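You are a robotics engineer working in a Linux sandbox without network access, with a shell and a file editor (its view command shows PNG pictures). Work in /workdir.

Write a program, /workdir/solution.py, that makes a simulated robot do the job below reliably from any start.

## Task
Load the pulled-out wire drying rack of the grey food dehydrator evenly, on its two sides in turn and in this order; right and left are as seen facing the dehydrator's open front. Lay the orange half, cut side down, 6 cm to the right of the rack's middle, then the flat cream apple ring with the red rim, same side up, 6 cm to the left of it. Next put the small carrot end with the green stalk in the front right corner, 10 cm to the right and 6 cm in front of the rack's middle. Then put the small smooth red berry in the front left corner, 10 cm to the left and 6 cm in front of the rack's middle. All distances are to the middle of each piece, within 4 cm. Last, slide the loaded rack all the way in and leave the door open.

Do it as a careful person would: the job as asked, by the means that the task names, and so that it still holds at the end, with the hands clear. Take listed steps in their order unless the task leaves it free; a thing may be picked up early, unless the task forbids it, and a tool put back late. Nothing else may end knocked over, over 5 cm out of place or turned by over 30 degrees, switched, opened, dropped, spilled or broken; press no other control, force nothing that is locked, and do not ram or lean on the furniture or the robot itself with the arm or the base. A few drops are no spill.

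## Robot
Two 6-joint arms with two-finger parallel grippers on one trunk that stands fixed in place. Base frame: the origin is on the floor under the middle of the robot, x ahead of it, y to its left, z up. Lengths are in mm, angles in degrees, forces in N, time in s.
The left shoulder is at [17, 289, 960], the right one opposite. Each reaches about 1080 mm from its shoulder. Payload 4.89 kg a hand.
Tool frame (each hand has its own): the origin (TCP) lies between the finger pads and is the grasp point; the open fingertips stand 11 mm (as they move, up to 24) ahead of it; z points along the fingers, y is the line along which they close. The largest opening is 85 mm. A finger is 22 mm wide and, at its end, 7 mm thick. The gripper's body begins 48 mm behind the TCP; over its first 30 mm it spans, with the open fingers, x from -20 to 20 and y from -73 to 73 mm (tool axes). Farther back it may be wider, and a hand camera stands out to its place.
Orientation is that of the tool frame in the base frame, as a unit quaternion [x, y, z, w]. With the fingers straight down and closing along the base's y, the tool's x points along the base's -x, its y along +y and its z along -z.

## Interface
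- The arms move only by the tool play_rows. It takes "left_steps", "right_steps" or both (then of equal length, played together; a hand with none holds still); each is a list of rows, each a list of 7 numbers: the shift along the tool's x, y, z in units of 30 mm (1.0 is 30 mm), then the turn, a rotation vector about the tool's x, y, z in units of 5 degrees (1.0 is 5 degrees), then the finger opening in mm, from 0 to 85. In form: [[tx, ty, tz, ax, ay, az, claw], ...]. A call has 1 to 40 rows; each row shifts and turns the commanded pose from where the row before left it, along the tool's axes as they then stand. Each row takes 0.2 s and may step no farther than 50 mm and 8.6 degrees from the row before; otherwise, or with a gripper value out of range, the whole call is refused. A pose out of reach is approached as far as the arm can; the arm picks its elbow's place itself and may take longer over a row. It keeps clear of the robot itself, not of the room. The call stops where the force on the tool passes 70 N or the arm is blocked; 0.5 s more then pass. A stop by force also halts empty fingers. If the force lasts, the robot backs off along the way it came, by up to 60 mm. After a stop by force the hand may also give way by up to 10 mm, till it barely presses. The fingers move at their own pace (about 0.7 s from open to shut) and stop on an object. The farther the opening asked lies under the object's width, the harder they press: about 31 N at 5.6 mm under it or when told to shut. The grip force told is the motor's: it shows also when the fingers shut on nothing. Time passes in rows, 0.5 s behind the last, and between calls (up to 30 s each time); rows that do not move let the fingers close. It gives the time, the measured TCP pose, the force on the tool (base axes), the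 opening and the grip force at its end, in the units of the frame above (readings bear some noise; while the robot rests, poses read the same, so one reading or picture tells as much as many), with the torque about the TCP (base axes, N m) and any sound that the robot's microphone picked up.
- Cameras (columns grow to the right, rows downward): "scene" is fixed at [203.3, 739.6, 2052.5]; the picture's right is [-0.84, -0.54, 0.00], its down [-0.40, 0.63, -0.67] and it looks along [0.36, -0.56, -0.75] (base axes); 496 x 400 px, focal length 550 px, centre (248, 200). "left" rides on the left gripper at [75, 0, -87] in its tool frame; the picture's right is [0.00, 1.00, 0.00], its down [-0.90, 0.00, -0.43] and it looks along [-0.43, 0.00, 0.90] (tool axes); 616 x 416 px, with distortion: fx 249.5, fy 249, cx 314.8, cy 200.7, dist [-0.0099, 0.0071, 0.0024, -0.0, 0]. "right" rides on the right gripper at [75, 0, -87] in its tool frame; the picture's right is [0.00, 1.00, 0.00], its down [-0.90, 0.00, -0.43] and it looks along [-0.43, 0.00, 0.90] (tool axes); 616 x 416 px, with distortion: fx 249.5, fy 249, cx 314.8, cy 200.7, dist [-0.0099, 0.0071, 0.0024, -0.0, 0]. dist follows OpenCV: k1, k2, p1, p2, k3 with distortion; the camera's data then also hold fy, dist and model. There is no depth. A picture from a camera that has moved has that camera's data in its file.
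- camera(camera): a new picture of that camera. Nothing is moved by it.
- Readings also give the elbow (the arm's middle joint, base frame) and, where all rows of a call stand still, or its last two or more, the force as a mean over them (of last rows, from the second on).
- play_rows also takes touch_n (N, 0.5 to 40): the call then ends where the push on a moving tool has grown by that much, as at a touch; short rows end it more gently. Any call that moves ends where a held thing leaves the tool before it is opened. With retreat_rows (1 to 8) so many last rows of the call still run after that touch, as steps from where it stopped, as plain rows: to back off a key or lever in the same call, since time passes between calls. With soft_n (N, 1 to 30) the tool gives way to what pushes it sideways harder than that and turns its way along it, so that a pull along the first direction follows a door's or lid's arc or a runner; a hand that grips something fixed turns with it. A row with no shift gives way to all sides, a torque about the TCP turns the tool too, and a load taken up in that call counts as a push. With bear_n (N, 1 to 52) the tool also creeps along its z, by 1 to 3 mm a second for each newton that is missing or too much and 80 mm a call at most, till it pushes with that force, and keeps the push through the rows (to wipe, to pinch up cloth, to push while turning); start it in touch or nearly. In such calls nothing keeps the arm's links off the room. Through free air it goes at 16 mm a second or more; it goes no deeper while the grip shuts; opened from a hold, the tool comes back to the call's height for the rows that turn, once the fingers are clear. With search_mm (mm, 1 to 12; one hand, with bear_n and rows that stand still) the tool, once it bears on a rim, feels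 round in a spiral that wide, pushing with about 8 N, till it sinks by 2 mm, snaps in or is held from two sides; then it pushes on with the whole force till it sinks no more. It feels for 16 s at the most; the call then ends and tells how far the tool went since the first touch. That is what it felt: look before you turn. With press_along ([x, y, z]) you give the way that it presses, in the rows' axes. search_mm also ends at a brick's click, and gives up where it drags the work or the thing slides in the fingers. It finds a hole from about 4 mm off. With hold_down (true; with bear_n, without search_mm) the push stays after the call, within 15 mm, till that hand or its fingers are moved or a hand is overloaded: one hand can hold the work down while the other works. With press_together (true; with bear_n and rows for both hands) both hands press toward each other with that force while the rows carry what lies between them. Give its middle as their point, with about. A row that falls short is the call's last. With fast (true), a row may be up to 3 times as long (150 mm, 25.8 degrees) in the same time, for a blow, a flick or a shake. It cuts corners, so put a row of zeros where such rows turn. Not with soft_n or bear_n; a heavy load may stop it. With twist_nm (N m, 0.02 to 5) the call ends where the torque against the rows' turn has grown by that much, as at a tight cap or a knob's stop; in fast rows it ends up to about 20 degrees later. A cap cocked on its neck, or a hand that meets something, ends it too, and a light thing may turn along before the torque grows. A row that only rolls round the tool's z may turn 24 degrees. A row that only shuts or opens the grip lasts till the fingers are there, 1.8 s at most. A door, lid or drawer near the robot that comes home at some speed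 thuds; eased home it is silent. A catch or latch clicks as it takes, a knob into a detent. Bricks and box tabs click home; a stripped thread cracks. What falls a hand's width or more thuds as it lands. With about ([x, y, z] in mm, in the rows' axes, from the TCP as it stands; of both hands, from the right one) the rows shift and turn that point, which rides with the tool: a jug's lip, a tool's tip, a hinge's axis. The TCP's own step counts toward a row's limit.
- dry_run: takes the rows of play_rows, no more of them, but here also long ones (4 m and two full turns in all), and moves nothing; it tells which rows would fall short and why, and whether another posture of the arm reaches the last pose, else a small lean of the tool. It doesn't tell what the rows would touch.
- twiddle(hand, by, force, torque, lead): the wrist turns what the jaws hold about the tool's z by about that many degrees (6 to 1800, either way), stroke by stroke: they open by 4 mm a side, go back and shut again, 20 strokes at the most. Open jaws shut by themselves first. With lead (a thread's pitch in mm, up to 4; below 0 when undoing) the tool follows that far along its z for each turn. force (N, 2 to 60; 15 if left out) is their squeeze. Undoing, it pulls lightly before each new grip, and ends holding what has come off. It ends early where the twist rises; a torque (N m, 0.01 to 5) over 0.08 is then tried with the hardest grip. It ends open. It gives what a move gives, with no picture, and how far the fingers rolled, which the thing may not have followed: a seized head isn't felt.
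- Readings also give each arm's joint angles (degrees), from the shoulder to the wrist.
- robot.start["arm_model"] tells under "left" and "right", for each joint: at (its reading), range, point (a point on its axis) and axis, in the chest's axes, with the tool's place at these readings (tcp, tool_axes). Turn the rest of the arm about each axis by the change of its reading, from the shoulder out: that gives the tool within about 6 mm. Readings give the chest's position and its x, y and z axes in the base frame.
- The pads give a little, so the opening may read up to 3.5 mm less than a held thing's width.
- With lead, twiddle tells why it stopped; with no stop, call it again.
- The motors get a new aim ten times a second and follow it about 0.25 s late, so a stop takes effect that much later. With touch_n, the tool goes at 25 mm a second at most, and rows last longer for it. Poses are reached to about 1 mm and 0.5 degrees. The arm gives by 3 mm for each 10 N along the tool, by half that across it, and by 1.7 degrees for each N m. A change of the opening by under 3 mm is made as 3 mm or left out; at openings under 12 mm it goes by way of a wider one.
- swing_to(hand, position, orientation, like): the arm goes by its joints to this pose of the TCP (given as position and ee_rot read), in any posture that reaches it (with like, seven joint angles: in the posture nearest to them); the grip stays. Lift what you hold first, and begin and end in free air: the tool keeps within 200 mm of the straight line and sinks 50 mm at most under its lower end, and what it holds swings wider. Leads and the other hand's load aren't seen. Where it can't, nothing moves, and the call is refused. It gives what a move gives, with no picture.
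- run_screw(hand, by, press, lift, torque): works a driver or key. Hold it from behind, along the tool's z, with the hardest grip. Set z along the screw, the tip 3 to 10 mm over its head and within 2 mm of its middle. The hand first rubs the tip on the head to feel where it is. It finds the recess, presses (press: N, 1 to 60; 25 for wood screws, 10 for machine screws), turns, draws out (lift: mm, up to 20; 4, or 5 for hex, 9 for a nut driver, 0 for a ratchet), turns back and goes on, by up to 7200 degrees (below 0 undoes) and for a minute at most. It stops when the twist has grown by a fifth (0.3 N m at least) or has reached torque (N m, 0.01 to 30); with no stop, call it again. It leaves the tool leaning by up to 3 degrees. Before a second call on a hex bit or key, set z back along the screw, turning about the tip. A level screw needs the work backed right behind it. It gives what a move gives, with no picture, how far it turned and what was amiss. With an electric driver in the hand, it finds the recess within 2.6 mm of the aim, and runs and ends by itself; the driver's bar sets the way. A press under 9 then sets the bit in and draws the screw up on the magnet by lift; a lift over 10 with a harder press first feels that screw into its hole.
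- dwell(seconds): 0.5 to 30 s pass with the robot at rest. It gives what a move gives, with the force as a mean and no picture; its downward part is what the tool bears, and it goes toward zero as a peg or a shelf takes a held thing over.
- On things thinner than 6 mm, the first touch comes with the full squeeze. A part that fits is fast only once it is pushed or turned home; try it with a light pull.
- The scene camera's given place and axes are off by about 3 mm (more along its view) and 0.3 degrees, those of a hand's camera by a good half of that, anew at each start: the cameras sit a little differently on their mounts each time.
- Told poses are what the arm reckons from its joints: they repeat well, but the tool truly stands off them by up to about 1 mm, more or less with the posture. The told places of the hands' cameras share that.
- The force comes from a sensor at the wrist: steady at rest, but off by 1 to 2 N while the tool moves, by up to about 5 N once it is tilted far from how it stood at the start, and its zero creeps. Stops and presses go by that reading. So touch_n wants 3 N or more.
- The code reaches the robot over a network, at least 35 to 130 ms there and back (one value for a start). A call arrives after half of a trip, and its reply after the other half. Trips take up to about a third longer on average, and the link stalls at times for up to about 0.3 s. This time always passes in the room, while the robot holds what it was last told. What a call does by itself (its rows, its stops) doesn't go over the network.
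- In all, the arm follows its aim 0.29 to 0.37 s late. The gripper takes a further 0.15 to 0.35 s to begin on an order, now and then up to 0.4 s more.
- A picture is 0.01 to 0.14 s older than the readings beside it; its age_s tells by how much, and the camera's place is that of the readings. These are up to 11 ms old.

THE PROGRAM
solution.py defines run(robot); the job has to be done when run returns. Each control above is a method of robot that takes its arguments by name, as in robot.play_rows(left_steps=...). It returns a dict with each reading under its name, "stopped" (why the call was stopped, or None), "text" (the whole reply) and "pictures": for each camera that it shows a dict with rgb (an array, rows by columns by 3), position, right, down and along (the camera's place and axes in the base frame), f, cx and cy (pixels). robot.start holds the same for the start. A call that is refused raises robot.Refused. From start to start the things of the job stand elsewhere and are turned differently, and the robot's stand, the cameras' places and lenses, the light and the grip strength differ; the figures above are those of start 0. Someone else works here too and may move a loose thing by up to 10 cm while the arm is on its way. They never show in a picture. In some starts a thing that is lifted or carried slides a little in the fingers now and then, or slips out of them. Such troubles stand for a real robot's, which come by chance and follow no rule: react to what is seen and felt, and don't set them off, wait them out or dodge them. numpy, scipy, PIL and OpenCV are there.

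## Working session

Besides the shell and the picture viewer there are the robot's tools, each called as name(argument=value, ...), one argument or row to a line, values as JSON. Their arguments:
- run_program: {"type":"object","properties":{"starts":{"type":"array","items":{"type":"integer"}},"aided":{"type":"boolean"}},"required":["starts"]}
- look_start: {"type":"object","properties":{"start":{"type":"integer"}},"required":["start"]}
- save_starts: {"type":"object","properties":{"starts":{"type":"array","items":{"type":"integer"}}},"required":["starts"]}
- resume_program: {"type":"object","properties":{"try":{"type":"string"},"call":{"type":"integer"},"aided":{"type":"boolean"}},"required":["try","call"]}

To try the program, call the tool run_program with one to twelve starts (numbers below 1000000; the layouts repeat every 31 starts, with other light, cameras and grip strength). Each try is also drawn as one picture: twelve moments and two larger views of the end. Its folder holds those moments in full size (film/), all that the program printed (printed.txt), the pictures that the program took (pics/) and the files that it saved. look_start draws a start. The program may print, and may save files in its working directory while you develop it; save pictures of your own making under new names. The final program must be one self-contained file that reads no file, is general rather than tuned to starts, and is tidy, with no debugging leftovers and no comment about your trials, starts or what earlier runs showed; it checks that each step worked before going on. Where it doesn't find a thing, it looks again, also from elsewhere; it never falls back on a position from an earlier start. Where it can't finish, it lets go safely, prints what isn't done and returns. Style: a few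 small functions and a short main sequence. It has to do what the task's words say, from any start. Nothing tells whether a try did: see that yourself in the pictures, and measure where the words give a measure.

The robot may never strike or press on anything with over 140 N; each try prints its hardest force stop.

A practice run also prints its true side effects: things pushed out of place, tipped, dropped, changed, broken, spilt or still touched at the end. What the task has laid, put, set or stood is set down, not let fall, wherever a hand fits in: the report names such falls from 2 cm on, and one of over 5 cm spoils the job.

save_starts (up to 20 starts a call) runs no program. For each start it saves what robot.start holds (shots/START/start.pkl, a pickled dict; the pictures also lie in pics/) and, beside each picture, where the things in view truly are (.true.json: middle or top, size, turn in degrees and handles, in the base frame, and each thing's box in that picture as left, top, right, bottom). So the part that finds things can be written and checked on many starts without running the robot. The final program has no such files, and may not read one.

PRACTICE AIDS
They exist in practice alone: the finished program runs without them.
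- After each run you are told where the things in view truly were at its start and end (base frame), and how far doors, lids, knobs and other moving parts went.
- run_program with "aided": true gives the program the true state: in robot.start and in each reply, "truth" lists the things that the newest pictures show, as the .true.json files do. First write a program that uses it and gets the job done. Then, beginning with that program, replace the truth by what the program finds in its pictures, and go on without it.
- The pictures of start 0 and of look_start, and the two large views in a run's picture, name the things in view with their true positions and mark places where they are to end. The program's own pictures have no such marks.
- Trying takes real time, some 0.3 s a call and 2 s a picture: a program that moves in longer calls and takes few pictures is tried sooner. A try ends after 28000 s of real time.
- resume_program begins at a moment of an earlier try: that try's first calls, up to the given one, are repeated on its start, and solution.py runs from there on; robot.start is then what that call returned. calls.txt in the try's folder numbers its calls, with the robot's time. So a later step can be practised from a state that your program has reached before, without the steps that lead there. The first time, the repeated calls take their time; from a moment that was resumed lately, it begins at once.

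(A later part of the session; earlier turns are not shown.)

run_program(
  starts=[18,29,1,7,21,2,3,4],
  aided=true,
)

```text
start 18: the program ran to its end; ended at 284 s after 126 calls; force stops 0; side effects: none; picture: runs/027_start18/film.png
truly, at the start (base frame, mm): orange half middle [1027.0, -200.0, 932.0], turned -90.0 degrees; dehydrator middle rack top [800.0, 60.0, 1026.0], turned -90.0 degrees; apple ring middle [977.0, 440.0, 917.0], turned -90.0 degrees; carrot end middle [798.0, -230.0, 924.0], turned -39.0 degrees; frozen strawberry middle [765.0, 418.0, 927.0], turned 143.0 degrees; dehydrator middle tray middle [818.0, 60.0, 1024.0], slid to 170.0 (shut 0.0, open 170.0); dehydrator door middle [702.0, 283.0, 1041.0], turned to 115.0 degrees (shut 0.0, open 115.0)
truly, at the end (base frame, mm): orange half middle [958.0, 0.0, 1044.0], turned -60.0 degrees; apple ring middle [971.0, 121.0, 1029.0], turned -51.0 degrees; carrot end middle [910.0, -40.0, 1036.0], turned -39.0 degrees; frozen strawberry middle [910.0, 171.0, 1038.0], turned 115.0 degrees; dehydrator middle tray middle [988.0, 60.0, 1024.0], slid to 0.0 (shut 0.0, open 170.0); dehydrator door middle [702.0, 283.0, 1041.0], turned to 115.0 degrees (shut 0.0, open 115.0); dehydrator dial middle [842.0, -50.0, 1196.0], turned to 0.0 degrees (shut 0.0, open 180.0); dehydrator top tray middle [988.0, 60.0, 1094.0], slid to 0.0 (shut 0.0, open 170.0); dehydrator bottom tray middle [988.0, 60.0, 954.0], slid to 0.0 (shut 0.0, open 170.0); pot cabinet drawer middle [864.0, -20.0, 785.0], slid to 0.0 (shut 0.0, open 384.0); food dehydrator middle [1006.0, 60.0, 1071.0], turned -90.0 degrees
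truly, parts that move: dehydrator middle tray slides from 0 (shut) to 170 (open) mm: 170 at the start, -0 to 170 on the way, 0 at the end; dehydrator door turns from 0 (shut) to 115 (open) degrees: 115 at the start, 115 to 115 on the way, 115 at the end; dehydrator dial turns from 0 (shut) to 180 (open) degrees: 0 at the start, 0 to 0 on the way, 0 at the end; dehydrator top tray slides from 0 (shut) to 170 (open) mm: 0 at the start, 0 to 0 on the way, 0 at the end; dehydrator bottom tray slides from 0 (shut) to 170 (open) mm: 0 at the start, 0 to 0 on the way, 0 at the end; pot cabinet drawer slides from 0 (shut) to 384 (open) mm: 0 at the start, 0 to 0 on the way, 0 at the end; dehydrator fan turns from 0 (shut) to 360 (open) degrees: 0 at the start, 0 to 0 on the way, 0 at the end; egg cooker lid turns from 0 (shut) to 100 (open) degrees: -0 at the start, -0 to -0 on the way, -0 at the end
travelled 163.8739646361451

start 29: the program ran to its end; ended at 294 s after 129 calls; force stops 0; side effects: none; picture: runs/027_start29/film.png
truly, at the start (base frame, mm): orange half middle [903.0, -100.0, 932.0], turned -90.0 degrees; dehydrator middle rack top [700.0, 160.0, 1026.0], turned -90.0 degrees; apple ring middle [706.0, 547.0, 917.0], turned -104.0 degrees; carrot end middle [727.0, -178.0, 924.0], turned 54.0 degrees; frozen strawberry middle [671.0, 771.0, 927.0], turned -97.0 degrees; dehydrator middle tray middle [718.0, 160.0, 1024.0], slid to 170.0 (shut 0.0, open 170.0); dehydrator door middle [602.0, 383.0, 1041.0], turned to 115.0 degrees (shut 0.0, open 115.0); dehydrator dial middle [742.0, 50.0, 1196.0], turned to 0.0 degrees (shut 0.0, open 180.0)
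truly, at the end (base frame, mm): orange half middle [859.0, 100.0, 1044.0], turned -59.0 degrees; apple ring middle [858.0, 220.0, 1029.0], turned -103.0 degrees; carrot end middle [810.0, 60.0, 1036.0], turned 109.0 degrees; frozen strawberry middle [812.0, 267.0, 1038.0], turned -97.0 degrees; dehydrator middle tray middle [888.0, 160.0, 1024.0], slid to 0.0 (shut 0.0, open 170.0); dehydrator door middle [602.0, 383.0, 1041.0], turned to 115.0 degrees (shut 0.0, open 115.0); dehydrator dial middle [742.0, 50.0, 1196.0], turned to 0.0 degrees (shut 0.0, open 180.0); dehydrator top tray middle [888.0, 160.0, 1094.0], slid to 0.0 (shut 0.0, open 170.0); dehydrator bottom tray middle [888.0, 160.0, 954.0], slid to 0.0 (shut 0.0, open 170.0); pot cabinet drawer middle [764.0, 80.0, 785.0], slid to 0.0 (shut 0.0, open 384.0); food dehydrator middle [906.0, 160.0, 1071.0], turned -90.0 degrees
truly, parts that move: dehydrator middle tray slides from 0 (shut) to 170 (open) mm: 170 at the start, -0 to 170 on the way, 0 at the end; dehydrator door turns from 0 (shut) to 115 (open) degrees: 115 at the start, 115 to 115 on the way, 115 at the end; dehydrator dial turns from 0 (shut) to 180 (open) degrees: 0 at the start, 0 to 0 on the way, 0 at the end; dehydrator top tray slides from 0 (shut) to 170 (open) mm: 0 at the start, 0 to 0 on the way, 0 at the end; dehydrator bottom tray slides from 0 (shut) to 170 (open) mm: 0 at the start, 0 to 0 on the way, 0 at the end; pot cabinet drawer slides from 0 (shut) to 384 (open) mm: 0 at the start, 0 to 0 on the way, 0 at the end; dehydrator fan turns from 0 (shut) to 360 (open) degrees: -0 at the start, -0 to -0 on the way, 0 at the end; egg cooker button slides from 0 (shut) to 3 (open) mm: -0 at the start, -0 to -0 on the way, -0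 at the end
Trying the orange half again: the orange half is not where it was
travelled 163.8739646361451

start 1: the program ran to its end; ended at 294 s after 147 calls; force stops 0; side effects: none; picture: runs/027_start1/film.png
truly, at the start (base frame, mm): orange half middle [893.0, -300.0, 932.0], turned -90.0 degrees; dehydrator middle rack top [750.0, -40.0, 1026.0], turned -90.0 degrees; apple ring middle [656.0, 321.0, 917.0], turned 93.0 degrees; carrot end middle [734.0, -397.0, 924.0], turned 119.0 degrees; frozen strawberry middle [797.0, 542.0, 927.0], turned 86.0 degrees; dehydrator middle tray middle [768.0, -40.0, 1024.0], slid to 170.0 (shut 0.0, open 170.0); dehydrator dial middle [792.0, -150.0, 1196.0], turned to 0.0 degrees (shut 0.0, open 180.0); dehydrator door middle [652.0, 183.0, 1041.0], turned to 115.0 degrees (shut 0.0, open 115.0)
truly, at the end (base frame, mm): orange half middle [739.0, -100.0, 1044.0], turned -115.0 degrees; dehydrator middle rack top [750.0, -40.0, 1026.0], turned -90.0 degrees; apple ring middle [825.0, -13.0, 1029.0], turned 104.0 degrees; carrot end middle [690.0, -140.0, 1036.0], turned 134.0 degrees; frozen strawberry middle [697.0, 70.0, 1038.0], turned 84.0 degrees; dehydrator middle tray middle [768.0, -40.0, 1024.0], slid to 170.0 (shut 0.0, open 170.0); dehydrator dial middle [792.0, -150.0, 1196.0], turned to 0.0 degrees (shut 0.0, open 180.0); dehydrator door middle [652.0, 183.0, 1041.0], turned to 115.0 degrees (shut 0.0, open 115.0); food dehydrator middle [956.0, -40.0, 1071.0], turned -90.0 degrees; dehydrator top tray middle [938.0, -40.0, 1094.0], slid to 0.0 (shut 0.0, open 170.0)
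truly, parts that move: dehydrator middle tray slides from 0 (shut) to 170 (open) mm: 170 at the start, 170 to 170 on the way, 170 at the end; dehydrator dial turns from 0 (shut) to 180 (open) degrees: 0 at the start, 0 to 0 on the way, 0 at the end; dehydrator door turns from 0 (shut) to 115 (open) degrees: 115 at the start, 115 to 115 on the way, 115 at the end; dehydrator top tray slides from 0 (shut) to 170 (open) mm: 0 at the start, 0 to 0 on the way, 0 at the end; dehydrator bottom tray slides from 0 (shut) to 170 (open) mm: 0 at the start, 0 to 0 on the way, 0 at the end; pot cabinet drawer slides from 0 (shut) to 384 (open) mm: 0 at the start, 0 to 0 on the way, 0 at the end; dehydrator fan turns from 0 (shut) to 360 (open) degrees: -0 at the start, -0 to -0 on the way, -0 at the end; gadget cabinet top drawer slides from 0 (shut) to 400 (open) mm: 0 at the start, 0 to 0 on the way, 0 at the end
Trying the apple ring again: no hand can get at the apple ring
Trying the apple ring again: no hand can get at the apple ring
Trying the apple ring again: no hand can get at the apple ring
Trying the apple ring again: no hand can get at the apple ring
Trying the apple ring again: no hand can get at the apple ring
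Trying the apple ring again: no hand can get at the apple ring
Trying the apple ring again: no hand can get at the apple ring
Trying the apple ring again: no hand can get at the apple ring
Trying the apple ring again: no hand can get at the apple ring
Trying the apple ring again: no hand can get at the apple ring
Trying the apple ring again: no hand can get at the apple ring
Trying the apple ring again: no hand can get at the apple ring
Trying the apple ring again: no hand can get at the apple ring
Trying the apple ring again: no hand can get at the apple ring
Not done: the apple ring is not in its place

start 7: the program ran to its end; ended at 257 s after 116 calls; force stops 0; side effects: none; picture: runs/027_start7/film.png
truly, at the start (base frame, mm): orange half middle [907.0, -300.0, 932.0], turned -90.0 degrees; dehydrator middle rack top [700.0, -40.0, 1026.0], turned -90.0 degrees; apple ring middle [725.0, 382.0, 917.0], turned 81.0 degrees; carrot end middle [706.0, -343.0, 924.0], turned -89.0 degrees; frozen strawberry middle [651.0, 203.0, 927.0], turned 63.0 degrees; dehydrator middle tray middle [718.0, -40.0, 1024.0], slid to 170.0 (shut 0.0, open 170.0); dehydrator door middle [602.0, 183.0, 1041.0], turned to 115.0 degrees (shut 0.0, open 115.0); dehydrator dial middle [742.0, -150.0, 1196.0], turned to 0.0 degrees (shut 0.0, open 180.0)
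truly, at the end (base frame, mm): orange half middle [859.0, -100.0, 1044.0], turned -90.0 degrees; apple ring middle [859.0, 20.0, 1029.0], turned 76.0 degrees; carrot end middle [810.0, -140.0, 1036.0], turned -89.0 degrees; frozen strawberry middle [811.0, 60.0, 1039.0], turned -84.0 degrees; dehydrator middle tray middle [888.0, -40.0, 1024.0], slid to 0.0 (shut 0.0, open 170.0); dehydrator door middle [602.0, 183.0, 1041.0], turned to 115.0 degrees (shut 0.0, open 115.0); dehydrator dial middle [742.0, -150.0, 1196.0], turned to 0.0 degrees (shut 0.0, open 180.0); dehydrator top tray middle [888.0, -40.0, 1094.0], slid to 0.0 (shut 0.0, open 170.0); dehydrator bottom tray middle [888.0, -40.0, 954.0], slid to 0.0 (shut 0.0, open 170.0); pot cabinet drawer middle [764.0, -120.0, 785.0], slid to 0.0 (shut 0.0, open 384.0); food dehydrator middle [906.0, -40.0, 1071.0], turned -90.0 degrees
truly, parts that move: dehydrator middle tray slides from 0 (shut) to 170 (open) mm: 170 at the start, -0 to 170 on the way, 0 at the end; dehydrator door turns from 0 (shut) to 115 (open) degrees: 115 at the start, 115 to 115 on the way, 115 at the end; dehydrator dial turns from 0 (shut) to 180 (open) degrees: 0 at the start, 0 to 0 on the way, 0 at the end; dehydrator top tray slides from 0 (shut) to 170 (open) mm: 0 at the start, 0 to 0 on the way, 0 at the end; dehydrator bottom tray slides from 0 (shut) to 170 (open) mm: 0 at the start, 0 to 0 on the way, 0 at the end; pot cabinet drawer slides from 0 (shut) to 384 (open) mm: 0 at the start, 0 to 0 on the way, 0 at the end; dehydrator fan turns from 0 (shut) to 360 (open) degrees: 0 at the start, 0 to 0 on the way, 0 at the end; egg cooker button slides from 0 (shut) to 3 (open) mm: -0 at the start, -0 to -0 on the way, -0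 at the end
travelled 163.77396463614508

start 21: the program ran to its end; ended at 357 s after 170 calls; force stops 0; side effects: apple ring broken; picture: runs/027_start21/film.png
truly, at the start (base frame, mm): orange half middle [200.0, -722.0, 932.0], turned 138.0 degrees; dehydrator middle rack top [502.0, -559.0, 1026.0], turned -135.0 degrees; apple ring middle [715.0, -234.0, 917.0], turned 36.0 degrees; carrot end middle [282.0, -757.0, 924.0], turned -154.0 degrees; frozen strawberry middle [827.0, -225.0, 927.0], turned 105.0 degrees; dehydrator middle tray middle [515.0, -571.0, 1024.0], slid to 170.0 (shut 0.0, open 170.0); dehydrator dial middle [454.0, -666.0, 1196.0], turned to 0.0 degrees (shut 0.0, open 180.0); upper pantry left door middle [115.0, -1043.0, 1597.0], turned to 0.0 degrees (shut 0.0, open 92.0); dehydrator door middle [591.0, -332.0, 1041.0], turned to 115.0 degrees (shut 0.0, open 115.0)
truly, at the end (base frame, mm): orange half middle [571.0, -712.0, 1044.0], turned 115.0 degrees; dehydrator middle rack top [622.0, -679.0, 1026.0], turned -135.0 degrees; apple ring middle [656.0, -629.0, 1029.0], turned 30.0 degrees; carrot end middle [509.0, -707.0, 1036.0], turned -154.0 degrees; frozen strawberry middle [650.0, -565.0, 1039.0], turned 106.0 degrees; dehydrator middle tray middle [635.0, -691.0, 1024.0], slid to 0.0 (shut 0.0, open 170.0); dehydrator door middle [591.0, -332.0, 1041.0], turned to 115.0 degrees (shut 0.0, open 115.0); dehydrator dial middle [454.0, -666.0, 1196.0], turned to 0.0 degrees (shut 0.0, open 180.0); dehydrator top tray middle [635.0, -691.0, 1094.0], slid to 0.0 (shut 0.0, open 170.0); dehydrator bottom tray middle [635.0, -691.0, 954.0], slid to 0.0 (shut 0.0, open 170.0); pot cabinet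 drawer middle [491.0, -660.0, 785.0], slid to 0.0 (shut 0.0, open 384.0); food dehydrator middle [648.0, -704.0, 1071.0], turned -135.0 degrees
truly, parts that move: dehydrator middle tray slides from 0 (shut) to 170 (open) mm: 170 at the start, -0 to 170 on the way, 0 at the end; dehydrator dial turns from 0 (shut) to 180 (open) degrees: 0 at the start, 0 to 0 on the way, 0 at the end; upper pantry left door turns from 0 (shut) to 92 (open) degrees: 0 at the start, 0 to 0 on the way, 0 at the end; dehydrator door turns from 0 (shut) to 115 (open) degrees: 115 at the start, 115 to 115 on the way, 115 at the end; dehydrator top tray slides from 0 (shut) to 170 (open) mm: 0 at the start, 0 to 0 on the way, 0 at the end; pot cabinet drawer slides from 0 (shut) to 384 (open) mm: 0 at the start, 0 to 0 on the way, 0 at the end; dehydrator bottom tray slides from 0 (shut) to 170 (open) mm: 0 at the start, 0 to 0 on the way, 0 at the end; dehydrator fan turns from 0 (shut) to 360 (open) degrees: 0 at the start, 0 to 0 on the way, 0 at the end
Trying the orange half again: the right arm did not get there: stopped in row 5 (right hand): the held thing left the tool; the commanded pose is now 
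Trying the apple ring again: the left arm did not get there: stopped in row 24 (left hand): the held thing left the tool; the commanded pose is now th
travelled 164.05773082021867

start 2: the program ran to its end; ended at 263 s after 116 calls; force stops 0; side effects: none; picture: runs/027_start2/film.png
truly, at the start (base frame, mm): orange half middle [854.0, -400.0, 932.0], turned -90.0 degrees; dehydrator middle rack top [700.0, -140.0, 1026.0], turned -90.0 degrees; apple ring middle [680.0, 130.0, 917.0], turned -176.0 degrees; carrot end middle [716.0, -458.0, 924.0], turned -144.0 degrees; frozen strawberry middle [680.0, 415.0, 927.0], turned -177.0 degrees; dehydrator middle tray middle [718.0, -140.0, 1024.0], slid to 170.0 (shut 0.0, open 170.0); dehydrator door middle [602.0, 83.0, 1041.0], turned to 115.0 degrees (shut 0.0, open 115.0); dehydrator dial middle [742.0, -250.0, 1196.0], turned to 0.0 degrees (shut 0.0, open 180.0)
truly, at the end (base frame, mm): orange half middle [858.0, -199.0, 1044.0], turned -116.0 degrees; apple ring middle [859.0, -80.0, 1029.0], turned -115.0 degrees; carrot end middle [809.0, -241.0, 1036.0], turned -150.0 degrees; frozen strawberry middle [809.0, -41.0, 1039.0], turned -176.0 degrees; dehydrator middle tray middle [888.0, -140.0, 1024.0], slid to 0.0 (shut 0.0, open 170.0); dehydrator door middle [602.0, 83.0, 1041.0], turned to 115.0 degrees (shut 0.0, open 115.0); dehydrator dial middle [742.0, -250.0, 1196.0], turned to 0.0 degrees (shut 0.0, open 180.0); dehydrator top tray middle [888.0, -140.0, 1094.0], slid to 0.0 (shut 0.0, open 170.0); dehydrator bottom tray middle [888.0, -140.0, 954.0], slid to 0.0 (shut 0.0, open 170.0); pot cabinet drawer middle [764.0, -220.0, 785.0], slid to 0.0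 (shut 0.0, open 384.0); food dehydrator middle [906.0, -140.0, 1071.0], turned -90.0 degrees
truly, parts that move: dehydrator middle tray slides from 0 (shut) to 170 (open) mm: 170 at the start, -0 to 170 on the way, 0 at the end; dehydrator door turns from 0 (shut) to 115 (open) degrees: 115 at the start, 115 to 115 on the way, 115 at the end; dehydrator dial turns from 0 (shut) to 180 (open) degrees: 0 at the start, 0 to 0 on the way, 0 at the end; dehydrator top tray slides from 0 (shut) to 170 (open) mm: 0 at the start, 0 to 0 on the way, 0 at the end; dehydrator bottom tray slides from 0 (shut) to 170 (open) mm: 0 at the start, 0 to 0 on the way, 0 at the end; pot cabinet drawer slides from 0 (shut) to 384 (open) mm: 0 at the start, 0 to 0 on the way, 0 at the end; dehydrator fan turns from 0 (shut) to 360 (open) degrees: -0 at the start, -0 to -0 on the way, 0 at the end; gadget cabinet top drawer slides from 0 (shut) to 400 (open) mm: 0 at the start, 0 to 0 on the way, 0 at the end
travelled 163.97396463614513

start 3: the program ran to its end; ended at 257 s after 113 calls; force stops 0; side effects: none; picture: runs/027_start3/film.png
truly, at the start (base frame, mm): orange half middle [668.0, -304.0, 932.0], turned 179.0 degrees; dehydrator middle rack top [750.0, -90.0, 1026.0], turned -90.0 degrees; apple ring middle [692.0, 449.0, 917.0], turned 82.0 degrees; carrot end middle [794.0, -400.0, 924.0], turned 6.0 degrees; frozen strawberry middle [788.0, 322.0, 927.0], turned -60.0 degrees; dehydrator middle tray middle [768.0, -90.0, 1024.0], slid to 170.0 (shut 0.0, open 170.0); dehydrator door middle [652.0, 133.0, 1041.0], turned to 115.0 degrees (shut 0.0, open 115.0)
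truly, at the end (base frame, mm): orange half middle [908.0, -150.0, 1044.0], turned 153.0 degrees; apple ring middle [907.0, -31.0, 1029.0], turned 87.0 degrees; carrot end middle [860.0, -190.0, 1036.0], turned 6.0 degrees; frozen strawberry middle [860.0, 10.0, 1039.0], turned -61.0 degrees; dehydrator middle tray middle [938.0, -90.0, 1024.0], slid to 0.0 (shut 0.0, open 170.0); dehydrator door middle [652.0, 133.0, 1041.0], turned to 115.0 degrees (shut 0.0, open 115.0); dehydrator dial middle [792.0, -200.0, 1196.0], turned to 0.0 degrees (shut 0.0, open 180.0); dehydrator top tray middle [938.0, -90.0, 1094.0], slid to 0.0 (shut 0.0, open 170.0); dehydrator bottom tray middle [938.0, -90.0, 954.0], slid to 0.0 (shut 0.0, open 170.0); pot cabinet drawer middle [814.0, -170.0, 785.0], slid to 0.0 (shut 0.0, open 384.0); food dehydrator middle [956.0, -90.0, 1071.0], turned -90.0 degrees
truly, parts that move: dehydrator middle tray slides from 0 (shut) to 170 (open) mm: 170 at the start, -0 to 170 on the way, 0 at the end; dehydrator door turns from 0 (shut) to 115 (open) degrees: 115 at the start, 115 to 115 on the way, 115 at the end; dehydrator dial turns from 0 (shut) to 180 (open) degrees: 0 at the start, 0 to 0 on the way, 0 at the end; dehydrator top tray slides from 0 (shut) to 170 (open) mm: 0 at the start, 0 to 0 on the way, 0 at the end; pot cabinet drawer slides from 0 (shut) to 384 (open) mm: 0 at the start, 0 to 0 on the way, 0 at the end; dehydrator bottom tray slides from 0 (shut) to 170 (open) mm: 0 at the start, 0 to 0 on the way, 0 at the end; dehydrator fan turns from 0 (shut) to 360 (open) degrees: -0 at the start, -0 to -0 on the way, -0 at the end; egg cooker lid turns from 0 (shut) to 100 (open) degrees: -0 at the start, -0 to -0 on the way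, -0 at the end
travelled 163.8739646361451

start 4: the program ran to its end; ended at 256 s after 118 calls; force stops 0; side effects: none; picture: runs/027_start4/film.png
truly, at the start (base frame, mm): orange half middle [711.0, -367.0, 932.0], turned 92.0 degrees; dehydrator middle rack top [700.0, -40.0, 1026.0], turned -90.0 degrees; apple ring middle [740.0, 476.0, 917.0], turned 81.0 degrees; carrot end middle [659.0, -298.0, 924.0], turned 94.0 degrees; frozen strawberry middle [597.0, 555.0, 927.0], turned -64.0 degrees; dehydrator middle tray middle [718.0, -40.0, 1024.0], slid to 170.0 (shut 0.0, open 170.0); dehydrator dial middle [742.0, -150.0, 1196.0], turned to 0.0 degrees (shut 0.0, open 180.0); dehydrator door middle [602.0, 183.0, 1041.0], turned to 115.0 degrees (shut 0.0, open 115.0)
truly, at the end (base frame, mm): orange half middle [859.0, -101.0, 1044.0], turned 117.0 degrees; apple ring middle [871.0, 20.0, 1029.0], turned 81.0 degrees; carrot end middle [810.0, -140.0, 1036.0], turned 94.0 degrees; frozen strawberry middle [810.0, 60.0, 1039.0], turned -65.0 degrees; dehydrator middle tray middle [888.0, -40.0, 1024.0], slid to 0.0 (shut 0.0, open 170.0); dehydrator door middle [602.0, 183.0, 1041.0], turned to 115.0 degrees (shut 0.0, open 115.0); dehydrator top tray middle [888.0, -40.0, 1094.0], slid to 0.0 (shut 0.0, open 170.0); dehydrator bottom tray middle [888.0, -40.0, 954.0], slid to 0.0 (shut 0.0, open 170.0); pot cabinet drawer middle [764.0, -120.0, 785.0], slid to 0.0 (shut 0.0, open 384.0); food dehydrator middle [906.0, -40.0, 1071.0], turned -90.0 degrees
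truly, parts that move: dehydrator middle tray slides from 0 (shut) to 170 (open) mm: 170 at the start, -0 to 170 on the way, 0 at the end; dehydrator dial turns from 0 (shut) to 180 (open) degrees: 0 at the start, 0 to 0 on the way, 0 at the end; dehydrator door turns from 0 (shut) to 115 (open) degrees: 115 at the start, 115 to 115 on the way, 115 at the end; dehydrator top tray slides from 0 (shut) to 170 (open) mm: 0 at the start, 0 to 0 on the way, 0 at the end; pot cabinet drawer slides from 0 (shut) to 384 (open) mm: 0 at the start, 0 to 0 on the way, 0 at the end; dehydrator bottom tray slides from 0 (shut) to 170 (open) mm: 0 at the start, 0 to 0 on the way, 0 at the end; dehydrator fan turns from 0 (shut) to 360 (open) degrees: -0 at the start, -0 to -0 on the way, -0 at the end; egg cooker button slides from 0 (shut) to 3 (open) mm: -0 at the start, -0 to -0 on the way, -0 at the end
travelled 163.67396463614506
```

```bash
cd /workdir/runs; grep -n -i -B30 -m1 "Trying the apple" 027_start1/log.txt | cut -c1-220; echo ------; grep -n -A45 -m1 "Trying the orange" 027_start21/log.txt | tail -25 | cut -c1-260; grep -n -B12 -A28 -m1 "Trying the apple" 027_start21/log.txt | cut -c1-260
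```

```text
146- 192.7 cpu  19 set_ load/take l [ 46.1 582.  944.2  -4.9   0.4  19.9] F [0.1, 0.7, 0.8] grip 28.0 28.3 0.1 
147- 193.8 cpu  19 grip load/take l [ 46.1 582.  944.2  -4.9   0.4  19.9] F [0.1, 0.7, 0.5] grip 28.0 28.3 0.0 
148- 195.2 cpu  19 set_ load/take l [ 46.1 582.  944.2  -4.9   0.4  19.9] F [0.0, 0.8, 0.9] grip 31.0 31.3 0.1 
149- 196.7 cpu  19 set_ load/take l [ 46.1 582.  944.2  -4.9   0.4  19.9] F [0.3, 0.7, 0.7] grip 27.5 27.5 1.0 
150- 197.8 cpu  19 grip load/take l [ 46.1 582.  944.2  -4.9   0.4  19.9] F [-0.1, 0.7, 0.7] grip 27.5 27.5 0.1 
151- 199.2 cpu  19 set_ load/take l [ 46.1 581.9 944.2  -4.9   0.4  19.9] F [0.0, 0.8, 0.8] grip 30.5 30.4 0.1 
152- 200.7 cpu  19 set_ load/take l [ 46.1 582.  944.2  -4.9   0.4  19.9] F [0.0, 0.9, 0.6] grip 27.0 27.5 0.2 
153- 201.7 cpu  19 grip load/take l [ 46.1 582.  944.2  -4.9   0.4  19.9] F [0.0, 0.7, 0.6] grip 27.0 27.5 0.1 
154- 203.2 cpu  19 set_ load/take l [ 46.1 582.  944.2  -4.9   0.4  19.9] F [0.3, 0.9, 0.8] grip 30.0 30.4 0.2 
155- 204.6 cpu  19 set_ load/take l [ 46.1 581.9 944.2  -4.9   0.4  19.9] F [0.2, 0.4, 0.6] grip 26.5 27.3 0.7 
156- 205.7 cpu  19 grip load/take l [ 46.1 581.9 944.2  -4.9   0.4  19.9] F [0.0, 0.8, 0.8] grip 26.5 27.3 1.5 
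157- 215.4 cpu  22 play put/travel l [ -61.2  100.7 1084.9  -20.2   -0.1   19.9] F [-0.2, 0.3, 0.9] grip 26.5 27.3 1.2 
158- 217.1 cpu  22 play load/put l [ -60.5  100.8 1065.1  -19.8   -0.1   19.8] F [0.0, 0.3, 0.8] grip 26.5 27.3 0.8 
159- 219.7 cpu  22 play load/put l [ -60.4  101.  1054.3  -19.8   -0.1   19.8] F [0.1, 0.3, 0.5] grip 26.5 27.3 1.1 stopped in row 10 (left hand): TOUCH
160- 220.7 cpu  22 grip holds/<genex l [ -60.4  101.  1054.5  -19.8   -0.1   19.8] F [0.0, 0.5, 0.7] grip 26.5 27.3 0.9 
161- 221.8 cpu  22 grip holds/<genex l [ -60.4  101.  1054.5  -19.8   -0.1   19.8] F [0.1, 0.2, 0.9] grip 26.5 27.3 1.6 
162- 223.8 cpu  22 set_ load/put l [ -60.4  101.  1054.5  -19.8   -0.1   19.8] F [0.2, 0.4, 1.0] grip 56.0 56.1 0.1 
163- 226.5 cpu  22 play put/move l [ -89.9  110.9 1154.1  -20.2   -0.1   20. ] F [0.0, 0.2, 0.6] grip 56.0 56.1 0.0 
164-       picture 14 left look/put/load/run
165-          true orange half [ -11.  -60. 1044.] tilt 0
166-          true apple ring [  75.   27. 1029.] tilt 0
167-          true carrot end [ -60. -100. 1036.] tilt 0
168-          true berry [ -53.  110. 1038.] tilt 53
169- 235.2 cpu  24 play use_arm/travel l [-332.4  637.7 1278.5   26.2   -0.4    0.1] F [0.3, -0.4, 0.5] grip 56.0 56.1 0.1 
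170- 241.1 cpu  24 play aim_came/travel r [-105.6    0.  1238.8    0.1   -0.2   10. ] F [0.3, -0.8, -1.1] grip 56.0 56.5 0.0 
171-       picture 15 right look/check_rack/run/run
172-          true orange half [ -11.  -60. 1044.] tilt 0
173-          true apple ring [  75.   27. 1029.] tilt 0
174-          true carrot end [ -60. -100. 1036.] tilt 0
175-          true berry [ -53.  110. 1038.] tilt 53
176:Trying the apple ring again: no hand can get at the apple ring
------
53-          true apple ring [-79.2 380.4 917. ] tilt 0
54-          true carrot end [ -15.6 -295.6  924. ] tilt 0
55-          true berry [ -6.4 466.  927. ] tilt 8
56-  56.7 cpu   7 play reach_fo/move r [ -96.4 -315.9  947.4   29.9    0.1   29.9] F [0.4, -1.3, 0.5] grip 85.0 85.1 0.1 
57-  58.4 cpu   7 play reach_fo/move r [ -95.7 -314.9  934.9   30.3   -0.2   30. ] F [1.2, -0.4, 1.5] grip 85.0 85.1 0.1 
58-  60.8 cpu   7 play take/reach_ r [ -95.9 -314.8  929.1   30.3   -0.1   29.9] F [0.6, -0.2, 1.7] grip 85.0 85.1 0.4 stopped in row 9 (right hand): TOUCH
59-  61.9 cpu   7 play reach_fo/move r [ -96.1 -314.9  933.8   29.8   -0.2   29.8] F [0.2, -0.3, -0.7] grip 85.0 85.1 0.0 
60-  63.9 cpu   7 set_ load/take r [ -96.2 -314.9  934.1   29.8   -0.1   29.9] F [0.1, -0.2, 0.5] grip 67.4 68.4 4.2 
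61-  64.9 cpu   7 grip load/take r [ -96.2 -314.9  934.1   29.8   -0.1   29.9] F [0.3, 0.1, 0.5] grip 67.4 68.4 3.6 
62-  66.9 cpu   7 set_ load/take r [ -96.2 -315.   934.8   29.8    0.    29.8] F [-0.3, -0.6, 1.2] grip 64.3 66.4 11.6 
63-  68.0 cpu   7 grip load/take r [ -96.2 -315.   934.8   29.8    0.    29.8] F [-0.4, -0.7, 1.3] grip 64.3 66.4 12.0 
64-  74.5 cpu  10 play put/travel r [ -13.2  -60.7 1074.8    0.2   -0.    30.1] F [1.0, -1.5, -0.4] grip 64.3 66.4 11.2 
65-  76.1 cpu  10 play load/put r [ -13.   -59.8 1055.7   -0.2    0.2   29.7] F [1.3, -0.8, 0.4] grip 64.3 66.4 10.9 
66-  78.6 cpu  10 play load/put r [ -13.2  -59.8 1046.8   -0.1    0.1   29.8] F [2.1, -0.5, 0.9] grip 64.3 66.4 10.9 stopped in row 10 (right hand): TOUCH
67-  79.7 cpu  10 grip holds/<genex r [ -13.2  -59.8 1046.8   -0.2    0.1   29.8] F [1.9, -0.8, 0.4] grip 64.3 66.4 10.8 
68-  80.7 cpu  10 grip holds/<genex r [ -13.2  -59.8 1046.8   -0.2    0.1   29.8] F [1.7, -0.6, 0.7] grip 64.3 66.4 11.2 
69-  82.7 cpu  10 set_ load/put r [ -13.2  -59.8 1046.8   -0.2    0.1   29.8] F [1.8, -0.6, 0.6] grip 85.0 85.1 0.0 
70-  85.4 cpu  10 play put/move r [ -58.2  -60.2 1137.7    0.3    0.1   29.8] F [1.0, -0.7, 0.0] grip 85.0 85.1 0.1 
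71-       picture 8 right look/put/load/run
72-          true orange half [ -12.7  -59.4 1044. ] tilt 0
73-          true apple ring [-79.2 380.4 917. ] tilt 0
74-          true carrot end [ -15.6 -295.6  924. ] tilt 0
75-          true berry [ -6.4 466.  927. ] tilt 8
76-  90.1 cpu  11 play use_arm/travel r [-116.3 -484.  1282.   -42.6   -0.     0.3] F [0.8, 0.8, -0.5] grip 85.0 85.1 0.1 
77-  91.7 cpu  11 set_ take/reach_ l [-695.5  632.9 1280.4   39.4    0.     0.1] F [-0.7, -0.1, -0.1] grip 85.0 85.1 0.0 
91- 103.8 cpu  11 play reach_fo/move l [-85.7 383.7 933.7 -20.2  -0.1  55.1] F [0.8, 0.2, 0.1] grip 85.0 85.1 0.0 
92- 106.0 cpu  11 play take/reach_ l [-85.4 383.  929.3 -20.1   0.   55.1] F [0.9, 0.3, 1.2] grip 85.0 85.1 0.3 stopped in row 8 (left hand): TOUCH
93- 107.0 cpu  11 play reach_fo/move l [-86.5 382.4 933.  -19.6   0.   55.1] F [0.3, 0.5, -0.2] grip 85.0 85.1 0.1 
94- 109.2 cpu  11 set_ load/take l [-86.5 382.4 933.1 -19.6   0.   55.1] F [0.6, 0.7, -0.1] grip 67.4 67.1 0.0 
95- 110.2 cpu  11 grip load/take l [-86.5 382.4 933.1 -19.6   0.   55.1] F [0.3, 0.6, -0.1] grip 67.4 67.1 0.0 
96- 111.8 cpu  11 set_ load/take l [-86.5 382.4 933.2 -19.6   0.   55.1] F [0.6, 0.5, 0.2] grip 64.3 64.8 2.0 
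97- 113.0 cpu  11 grip load/take l [-86.5 382.4 933.2 -19.6   0.   55.1] F [0.4, 0.7, 0.4] grip 64.3 64.8 1.6 
98- 115.2 cpu  11 set_ load/take l [-86.3 382.9 933.6 -19.7  -0.   55.2] F [0.8, 0.8, 1.6] grip 61.2 61.6 4.2 stopped in row 4 (left hand): the held thing left the tool; the commanded pose is now the measured one
99- 116.2 cpu  11 grip load/take l [-86.3 383.  933.6 -19.6   0.   55.1] F [0.6, 0.5, 0.4] grip 61.2 61.6 3.0 
100- 118.0 cpu  11 set_ load/take l [-86.4 383.  933.9 -19.7   0.   55.2] F [0.6, 0.9, 0.9] grip 58.1 59.9 8.7 
101- 119.0 cpu  11 grip load/take l [-86.4 383.  933.9 -19.7  -0.   55.2] F [0.9, 0.9, 1.4] grip 58.1 59.9 8.5 
102- 127.3 cpu  14 play put/travel l [ -38.5   68.2 1117.6    1.1    0.1   54.4] F [0.3, 0.6, 0.4] grip 58.1 58.3 0.0 stopped in row 24 (left hand): the held thing left the tool; the commanded pose is now the measured one heard: thud
103:Trying the apple ring again: the left arm did not get there: stopped in row 24 (left hand): the held thing left the tool; the commanded pose is now the measured one
104- 128.3 cpu  14 grip holds/<genex l [ -38.5   68.2 1117.6    0.8    0.1   54.4] F [0.3, 0.9, 0.1] grip 58.1 58.3 0.1 
105- 129.4 cpu  14 grip holds/<genex l [ -38.5   68.2 1117.5    0.8    0.1   54.4] F [0.3, 0.7, 0.0] grip 58.1 58.3 0.0 
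106- 131.5 cpu  14 set_ load/withdr l [ -38.5   68.2 1117.6    0.8    0.1   54.4] F [0.1, 0.6, 0.1] grip 85.0 85.1 0.0 
107- 134.1 cpu  14 play load/withdr l [ -62.9   67.7 1149.1    0.8    0.1   54.4] F [0.6, 0.3, 0.1] grip 85.0 85.1 0.0 
108- 145.3 cpu  17 play use_arm/travel l [-697.   630.5 1279.8   39.6    0.1    0.1] F [-0.4, -0.1, -0.7] grip 85.0 85.1 0.1 
109- 149.2 cpu  17 play aim_came/travel r [-179.9    0.8 1368.6   -0.1   -0.2   10. ] F [0.5, -1.2, -0.3] grip 85.0 85.1 0.0 
110-       picture 11 right look/search/load/run
111-          true orange half [ -12.7  -59.4 1044. ] tilt 0
112-          true apple ring [ -50.9   79.2 1029. ] tilt 0
113-          true carrot end [ -15.6 -295.6  924. ] tilt 0
114-          true berry [ -6.4 466.  927. ] tilt 8
115- 151.8 cpu  18 set_ take/reach_ r [-179.7    0.8 1368.6   -0.1    0.1   10. ] F [0.3, -1.0, 0.0] grip 85.0 85.1 0.0 
116- 154.3 cpu  18 play reach_fo/travel r [ -70.9   72.8 1146.4   14.9   -0.2   14.8] F [0.7, -0.2, 0.5] grip 85.0 85.1 0.0 
117-       picture 12 right look/reach_for/take/load
118-          true orange half [ -12.7  -59.4 1044. ] tilt 0
119-          true apple ring [ -50.9   79.2 1029. ] tilt 0
120-          true carrot end [ -15.6 -295.6  924. ] tilt 0
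121-          true berry [ -6.4 466.  927. ] tilt 8
122- 157.5 cpu  18 play reach_fo/move r [ -56.6   77.9 1094.2   14.8   -0.1   14.9] F [0.8, -0.6, 0.6] grip 85.0 85.1 0.0 
123-       picture 13 right look/reach_for/take/load
124-          true orange half [ -12.7  -59.4 1044. ] tilt 0
125-          true apple ring [ -50.9   79.2 1029. ] tilt 0
126-          true carrot end [ -15.6 -295.6  924. ] tilt 0
127-          true berry [ -6.4 466.  927. ] tilt 8
128- 159.9 cpu  18 play reach_fo/move r [ -47.9   80.2 1059.6   15.2    0.2   15.2] F [0.0, -0.2, 0.4] grip 85.0 85.1 0.1 
129- 161.7 cpu  18 play reach_fo/move r [ -48.9   79.8 1045.5   15.2    0.2   15.2] F [1.1, -0.6, 0.5] grip 85.0 85.1 0.0 
130- 164.5 cpu  18 play take/reach_ r [ -48.    80.  1039.5   14.9   -0.1   15.3] F [0.7, -0.3, 2.2] grip 85.0 85.1 0.0 stopped in row 11 (right hand): TOUCH
131- 165.7 cpu  18 play reach_fo/move r [ -48.5   79.9 1045.8   15.    -0.1   14.7] F [0.4, -0.6, -0.9] grip 85.0 85.1 0.0 
```

```bash
cd /workdir/runs; sed -n 28,100p 027_start1/log.txt | grep -v "true \(car\|berry\|orange\)" | cut -c1-230; echo; sed -n 131,150p 027_start21/log.txt | cut -c1-230
```

```text
  27.2 cpu   2 grip load/take r [ 141.9 -260.4  934.4   25.     0.    29.9] F [1.7, -1.1, -0.5] grip 67.4 68.5 3.2 
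  29.1 cpu   2 set_ load/take r [ 142.8 -260.1  934.4   25.     0.    29.9] F [2.5, -0.8, 0.9] grip 64.3 67.2 8.4 
  30.1 cpu   2 grip load/take r [ 142.8 -260.1  934.4   25.     0.    29.9] F [2.5, -0.4, 1.0] grip 64.3 67.2 7.8 
  38.2 cpu   6 play put/travel r [ -13.4  -61.2 1074.7    0.3    0.4   29.7] F [1.8, -1.3, -2.3] grip 64.3 65.9 5.3 
  39.7 cpu   6 play load/put r [ -12.3  -60.3 1055.2   -0.1   -0.1   30. ] F [1.4, -0.5, -2.0] grip 64.3 65.9 5.3 
  41.6 cpu   6 play load/put r [ -12.5  -60.7 1050.2   -0.1    0.    30. ] F [1.7, -0.7, -0.9] grip 64.3 66.4 4.7 stopped in row 7 (right hand): TOUCH
  42.7 cpu   6 grip holds/<genex r [ -12.6  -60.7 1050.2   -0.1    0.    30. ] F [1.7, -0.6, -1.5] grip 64.3 66.4 5.5 
  43.7 cpu   6 grip holds/<genex r [ -12.6  -60.7 1050.2   -0.1    0.    30. ] F [1.5, -0.4, -1.7] grip 64.3 66.4 5.7 
  45.8 cpu   6 set_ load/put r [ -12.6  -60.6 1050.2   -0.1    0.    30. ] F [1.7, 0.0, -1.1] grip 85.0 84.8 0.0 
  48.2 cpu   6 play put/move r [ -57.8  -59.5 1137.5   -0.1    0.    30. ] F [1.6, -0.8, -1.7] grip 85.0 84.8 0.0 
       picture 5 right look/put/load/run
          true apple ring [-94. 361. 917.] tilt 0
  54.2 cpu   7 play use_arm/travel r [-389.1 -642.8 1283.   -41.1   -0.1    0.1] F [0.7, -0.1, 0.0] grip 85.0 84.8 0.1 
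  55.6 cpu   7 set_ take/reach_ l [-332.   637.  1279.8   26.3    0.2   -0.1] F [0.3, 0.1, 0.5] grip 85.0 85.3 0.2 
  59.1 cpu   7 play reach_fo/travel l [-110.2  373.5 1034.7  -39.9   -0.    14.8] F [0.2, 0.8, 0.9] grip 85.0 85.3 0.1 
       picture 6 left look/reach_for/take/load
          true apple ring [-94. 361. 917.] tilt 0
  62.2 cpu   7 play reach_fo/move l [-99.  365.2 982.4 -40.3   0.   15. ] F [-0.1, 0.2, 0.7] grip 85.0 85.3 0.0 
       picture 7 left look/reach_for/take/load
          true apple ring [-94. 361. 917.] tilt 0
  64.5 cpu   7 play reach_fo/move l [-92.4 359.5 947.6 -39.9   0.   14.9] F [-0.2, 0.5, 0.4] grip 85.0 85.3 0.0 
  66.2 cpu   7 play reach_fo/move l [-91.8 358.6 934.3 -39.9  -0.   15.1] F [0.4, 0.1, 0.6] grip 85.0 85.3 0.1 
  68.7 cpu   7 play take/reach_ l [-91.8 358.9 928.2 -39.9   0.   14.9] F [0.3, 0.4, 1.6] grip 85.0 85.3 0.0 stopped in row 10 (left hand): TOUCH
  69.8 cpu   7 play reach_fo/move l [-91.9 360.  934.7 -40.4  -0.2  15.4] F [-0.4, 0.3, 0.3] grip 85.0 85.3 0.0 
  71.6 cpu   7 set_ load/take l [-91.8 360.  934.8 -40.4  -0.2  15.4] F [-0.1, 0.3, 0.4] grip 67.4 67.2 0.0 
  72.7 cpu   7 grip load/take l [-91.8 360.  934.8 -40.4  -0.2  15.4] F [0.1, 0.2, 0.2] grip 67.4 67.2 0.2 
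  74.1 cpu   7 set_ load/take l [-92.3 359.9 935.5 -40.4  -0.2  15.4] F [-0.2, 0.2, 1.8] grip 64.3 65.5 3.2 
  75.2 cpu   7 grip load/take l [-92.3 359.9 935.5 -40.4  -0.2  15.4] F [0.0, 0.3, 2.0] grip 64.3 65.5 3.0 
  76.8 cpu   7 set_ load/take l [-92.4 360.  935.9 -40.4  -0.2  15.4] F [-0.6, 0.2, 3.7] grip 61.2 64.5 7.8 
  77.9 cpu   7 grip load/take l [-92.4 360.  935.9 -40.4  -0.2  15.4] F [-0.4, 0.5, 4.1] grip 61.2 64.5 6.9 
  86.7 cpu  10 play put/travel l [  -9.    58.5 1072.6  -29.8   -0.1   15.2] F [-0.1, 0.6, 0.7] grip 61.2 64.0 7.1 
  88.1 cpu  10 play load/put l [ -10.1   58.8 1056.   -29.8    0.3   15.6] F [0.1, 0.1, 0.9] grip 61.2 64.0 6.5 
  90.4 cpu  10 play load/put l [  -9.2   59.  1047.8  -29.8    0.1   15.6] F [0.0, 0.9, 1.2] grip 61.2 64.0 6.9 stopped in row 9 (left hand): TOUCH
  91.5 cpu  10 grip holds/<genex l [  -9.3   59.  1047.8  -29.8    0.1   15.6] F [0.2, 0.7, 1.2] grip 61.2 64.0 6.8 
  92.5 cpu  10 grip holds/<genex l [  -9.3   59.  1047.8  -29.8    0.1   15.6] F [0.0, 0.5, 1.3] grip 61.2 64.0 7.1 
  94.4 cpu  10 set_ load/put l [  -9.2   59.  1047.8  -29.9   -0.3   15.3] F [0.3, 0.8, 0.9] grip 85.0 85.3 0.1 
  97.0 cpu  10 play put/move l [ -31.2   70.3 1146.6  -30.4    0.1   15.6] F [0.4, 0.5, 0.5] grip 85.0 85.3 0.1 
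       picture 8 left look/put/load/run
          true apple ring [ -11.   60. 1029.] tilt 0
 107.2 cpu  14 play use_arm/travel l [-332.9  635.4 1282.9   26.3    0.1    0.2] F [0.3, -0.3, 0.6] grip 85.0 85.3 0.1 
 109.1 cpu  14 set_ take/reach_ r [-388.7 -642.7 1282.6  -41.2   -0.3    0.2] F [0.1, -0.7, -0.3] grip 56.0 56.1 0.1 
 113.8 cpu  14 play reach_fo/travel r [ -24.  -359.1 1044.4   15.1    0.1    5. ] F [0.4, -0.7, -0.8] grip 56.0 56.1 0.1 
       picture 9 right look/reach_for/take/load
          true apple ring [ -11.   60. 1029.] tilt 0
 117.8 cpu  14 play reach_fo/move r [ -18.9 -357.9  989.6   15.1    0.1    5. ] F [0.9, -0.1, 0.2] grip 56.0 56.1 0.1 
       picture 10 right look/reach_for/take/load
          true apple ring [ -11.   60. 1029.] tilt 0
 120.1 cpu  14 play reach_fo/move r [ -15.7 -356.4  954.    14.7   -0.3    5. ] F [1.1, -0.4, 0.1] grip 56.0 56.1 0.0 
 121.8 cpu  14 play reach_fo/move r [ -14.8 -356.9  941.2   15.2    0.1    5. ] F [0.9, -0.3, 0.0] grip 56.0 56.1 0.1 
 124.5 cpu  14 play take/reach_ r [ -14.6 -356.7  934.8   15.2    0.     4.9] F [0.2, -0.7, 0.7] grip 56.0 56.1 0.2 stopped in row 11 (right hand): TOUCH
 125.5 cpu  14 play reach_fo/move r [ -15.8 -357.3  940.8   15.2    0.1    5. ] F [0.7, -0.3, -0.9] grip 56.0 56.1 0.0 
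 127.6 cpu  14 set_ load/take r [ -15.8 -357.1  940.9   14.7   -0.3    5. ] F [1.0, -0.2, -0.8] grip 28.6 28.8 0.0 
 128.7 cpu  14 grip load/take r [ -15.8 -357.1  940.9   14.7   -0.3    5. ] F [0.7, -0.1, -0.7] grip 28.6 28.8 0.1 
 130.1 cpu  14 set_ load/take r [ -15.8 -357.1  940.9   14.7   -0.3    5. ] F [1.0, 0.3, -0.2] grip 25.5 27.5 3.9 
 131.2 cpu  14 grip load/take r [ -15.8 -357.1  940.9   14.7   -0.3    5. ] F [1.1, 0.1, -0.6] grip 25.5 27.5 4.4 

 165.7 cpu  18 play reach_fo/move r [ -48.5   79.9 1045.8   15.    -0.1   14.7] F [0.4, -0.6, -0.9] grip 85.0 85.1 0.0 
 167.6 cpu  18 set_ load/take r [ -48.5   79.9 1045.8   15.    -0.1   14.7] F [0.8, -0.4, -0.6] grip 67.4 67.1 0.0 
 168.7 cpu  18 grip load/take r [ -48.5   79.9 1045.8   15.    -0.1   14.7] F [0.2, -0.4, -0.6] grip 67.4 67.1 0.0 
 170.2 cpu  18 set_ load/take r [ -48.6   79.9 1046.2   15.    -0.1   14.7] F [1.0, -0.5, 0.8] grip 64.3 64.4 0.5 
 171.3 cpu  18 grip load/take r [ -48.6   79.9 1046.2   15.    -0.1   14.7] F [1.0, -0.2, 1.0] grip 64.3 64.4 0.4 
 173.0 cpu  18 set_ load/take r [ -48.9   79.8 1047.    15.     0.    14.7] F [1.1, -0.4, 1.8] grip 61.2 61.6 3.5 
 174.1 cpu  18 grip load/take r [ -48.9   79.8 1047.    15.     0.    14.7] F [1.0, -0.4, 1.8] grip 61.2 61.6 2.7 
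 176.6 cpu  18 set_ load/take r [ -49.1   79.8 1047.4   14.9   -0.1   14.6] F [0.5, 0.0, 0.9] grip 58.1 60.5 6.6 stopped in row 4 (right hand): the held thing left the tool; the commanded pose is now the measured one
 177.7 cpu  18 grip load/take r [ -49.1   79.8 1047.4   15.    -0.    14.6] F [0.7, 0.1, 0.2] grip 58.1 59.9 6.2 
 183.3 cpu  21 play put/travel r [  -9.3   59.  1074.2  -19.9   -0.2   14.5] F [1.2, 0.4, 0.1] grip 58.1 59.9 6.4 
 184.8 cpu  21 play load/put r [  -9.5   59.3 1055.5  -19.9    0.    14.8] F [1.8, -0.4, 0.9] grip 58.1 59.9 6.3 
 187.2 cpu  21 play load/put r [  -9.5   59.3 1047.4  -20.4    0.    14.7] F [1.1, -0.7, 1.3] grip 58.1 60.5 6.3 stopped in row 9 (right hand): TOUCH
 188.3 cpu  21 grip holds/<genex r [  -9.5   59.3 1047.4  -20.4    0.    14.7] F [1.1, -0.2, 0.5] grip 58.1 59.9 6.0 
 189.3 cpu  21 grip holds/<genex r [  -9.5   59.3 1047.4  -20.4    0.    14.7] F [1.1, -0.2, 0.4] grip 58.1 59.9 6.5 
 191.5 cpu  21 set_ load/put r [  -9.5   59.3 1047.4  -20.4    0.    14.7] F [1.2, -0.6, 0.4] grip 85.0 85.1 0.0 
 194.3 cpu  21 play put/move r [ -31.1   66.  1146.5  -19.8    0.    14.8] F [0.8, -0.3, 0.2] grip 85.0 85.1 0.1 
       picture 14 right look/put/load/run
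          true orange half [ -12.7  -59.4 1044. ] tilt 0
          true apple ring [ -11.3   59.4 1029. ] tilt 0
          true carrot end [ -15.6 -295.6  924. ] tilt 0
```

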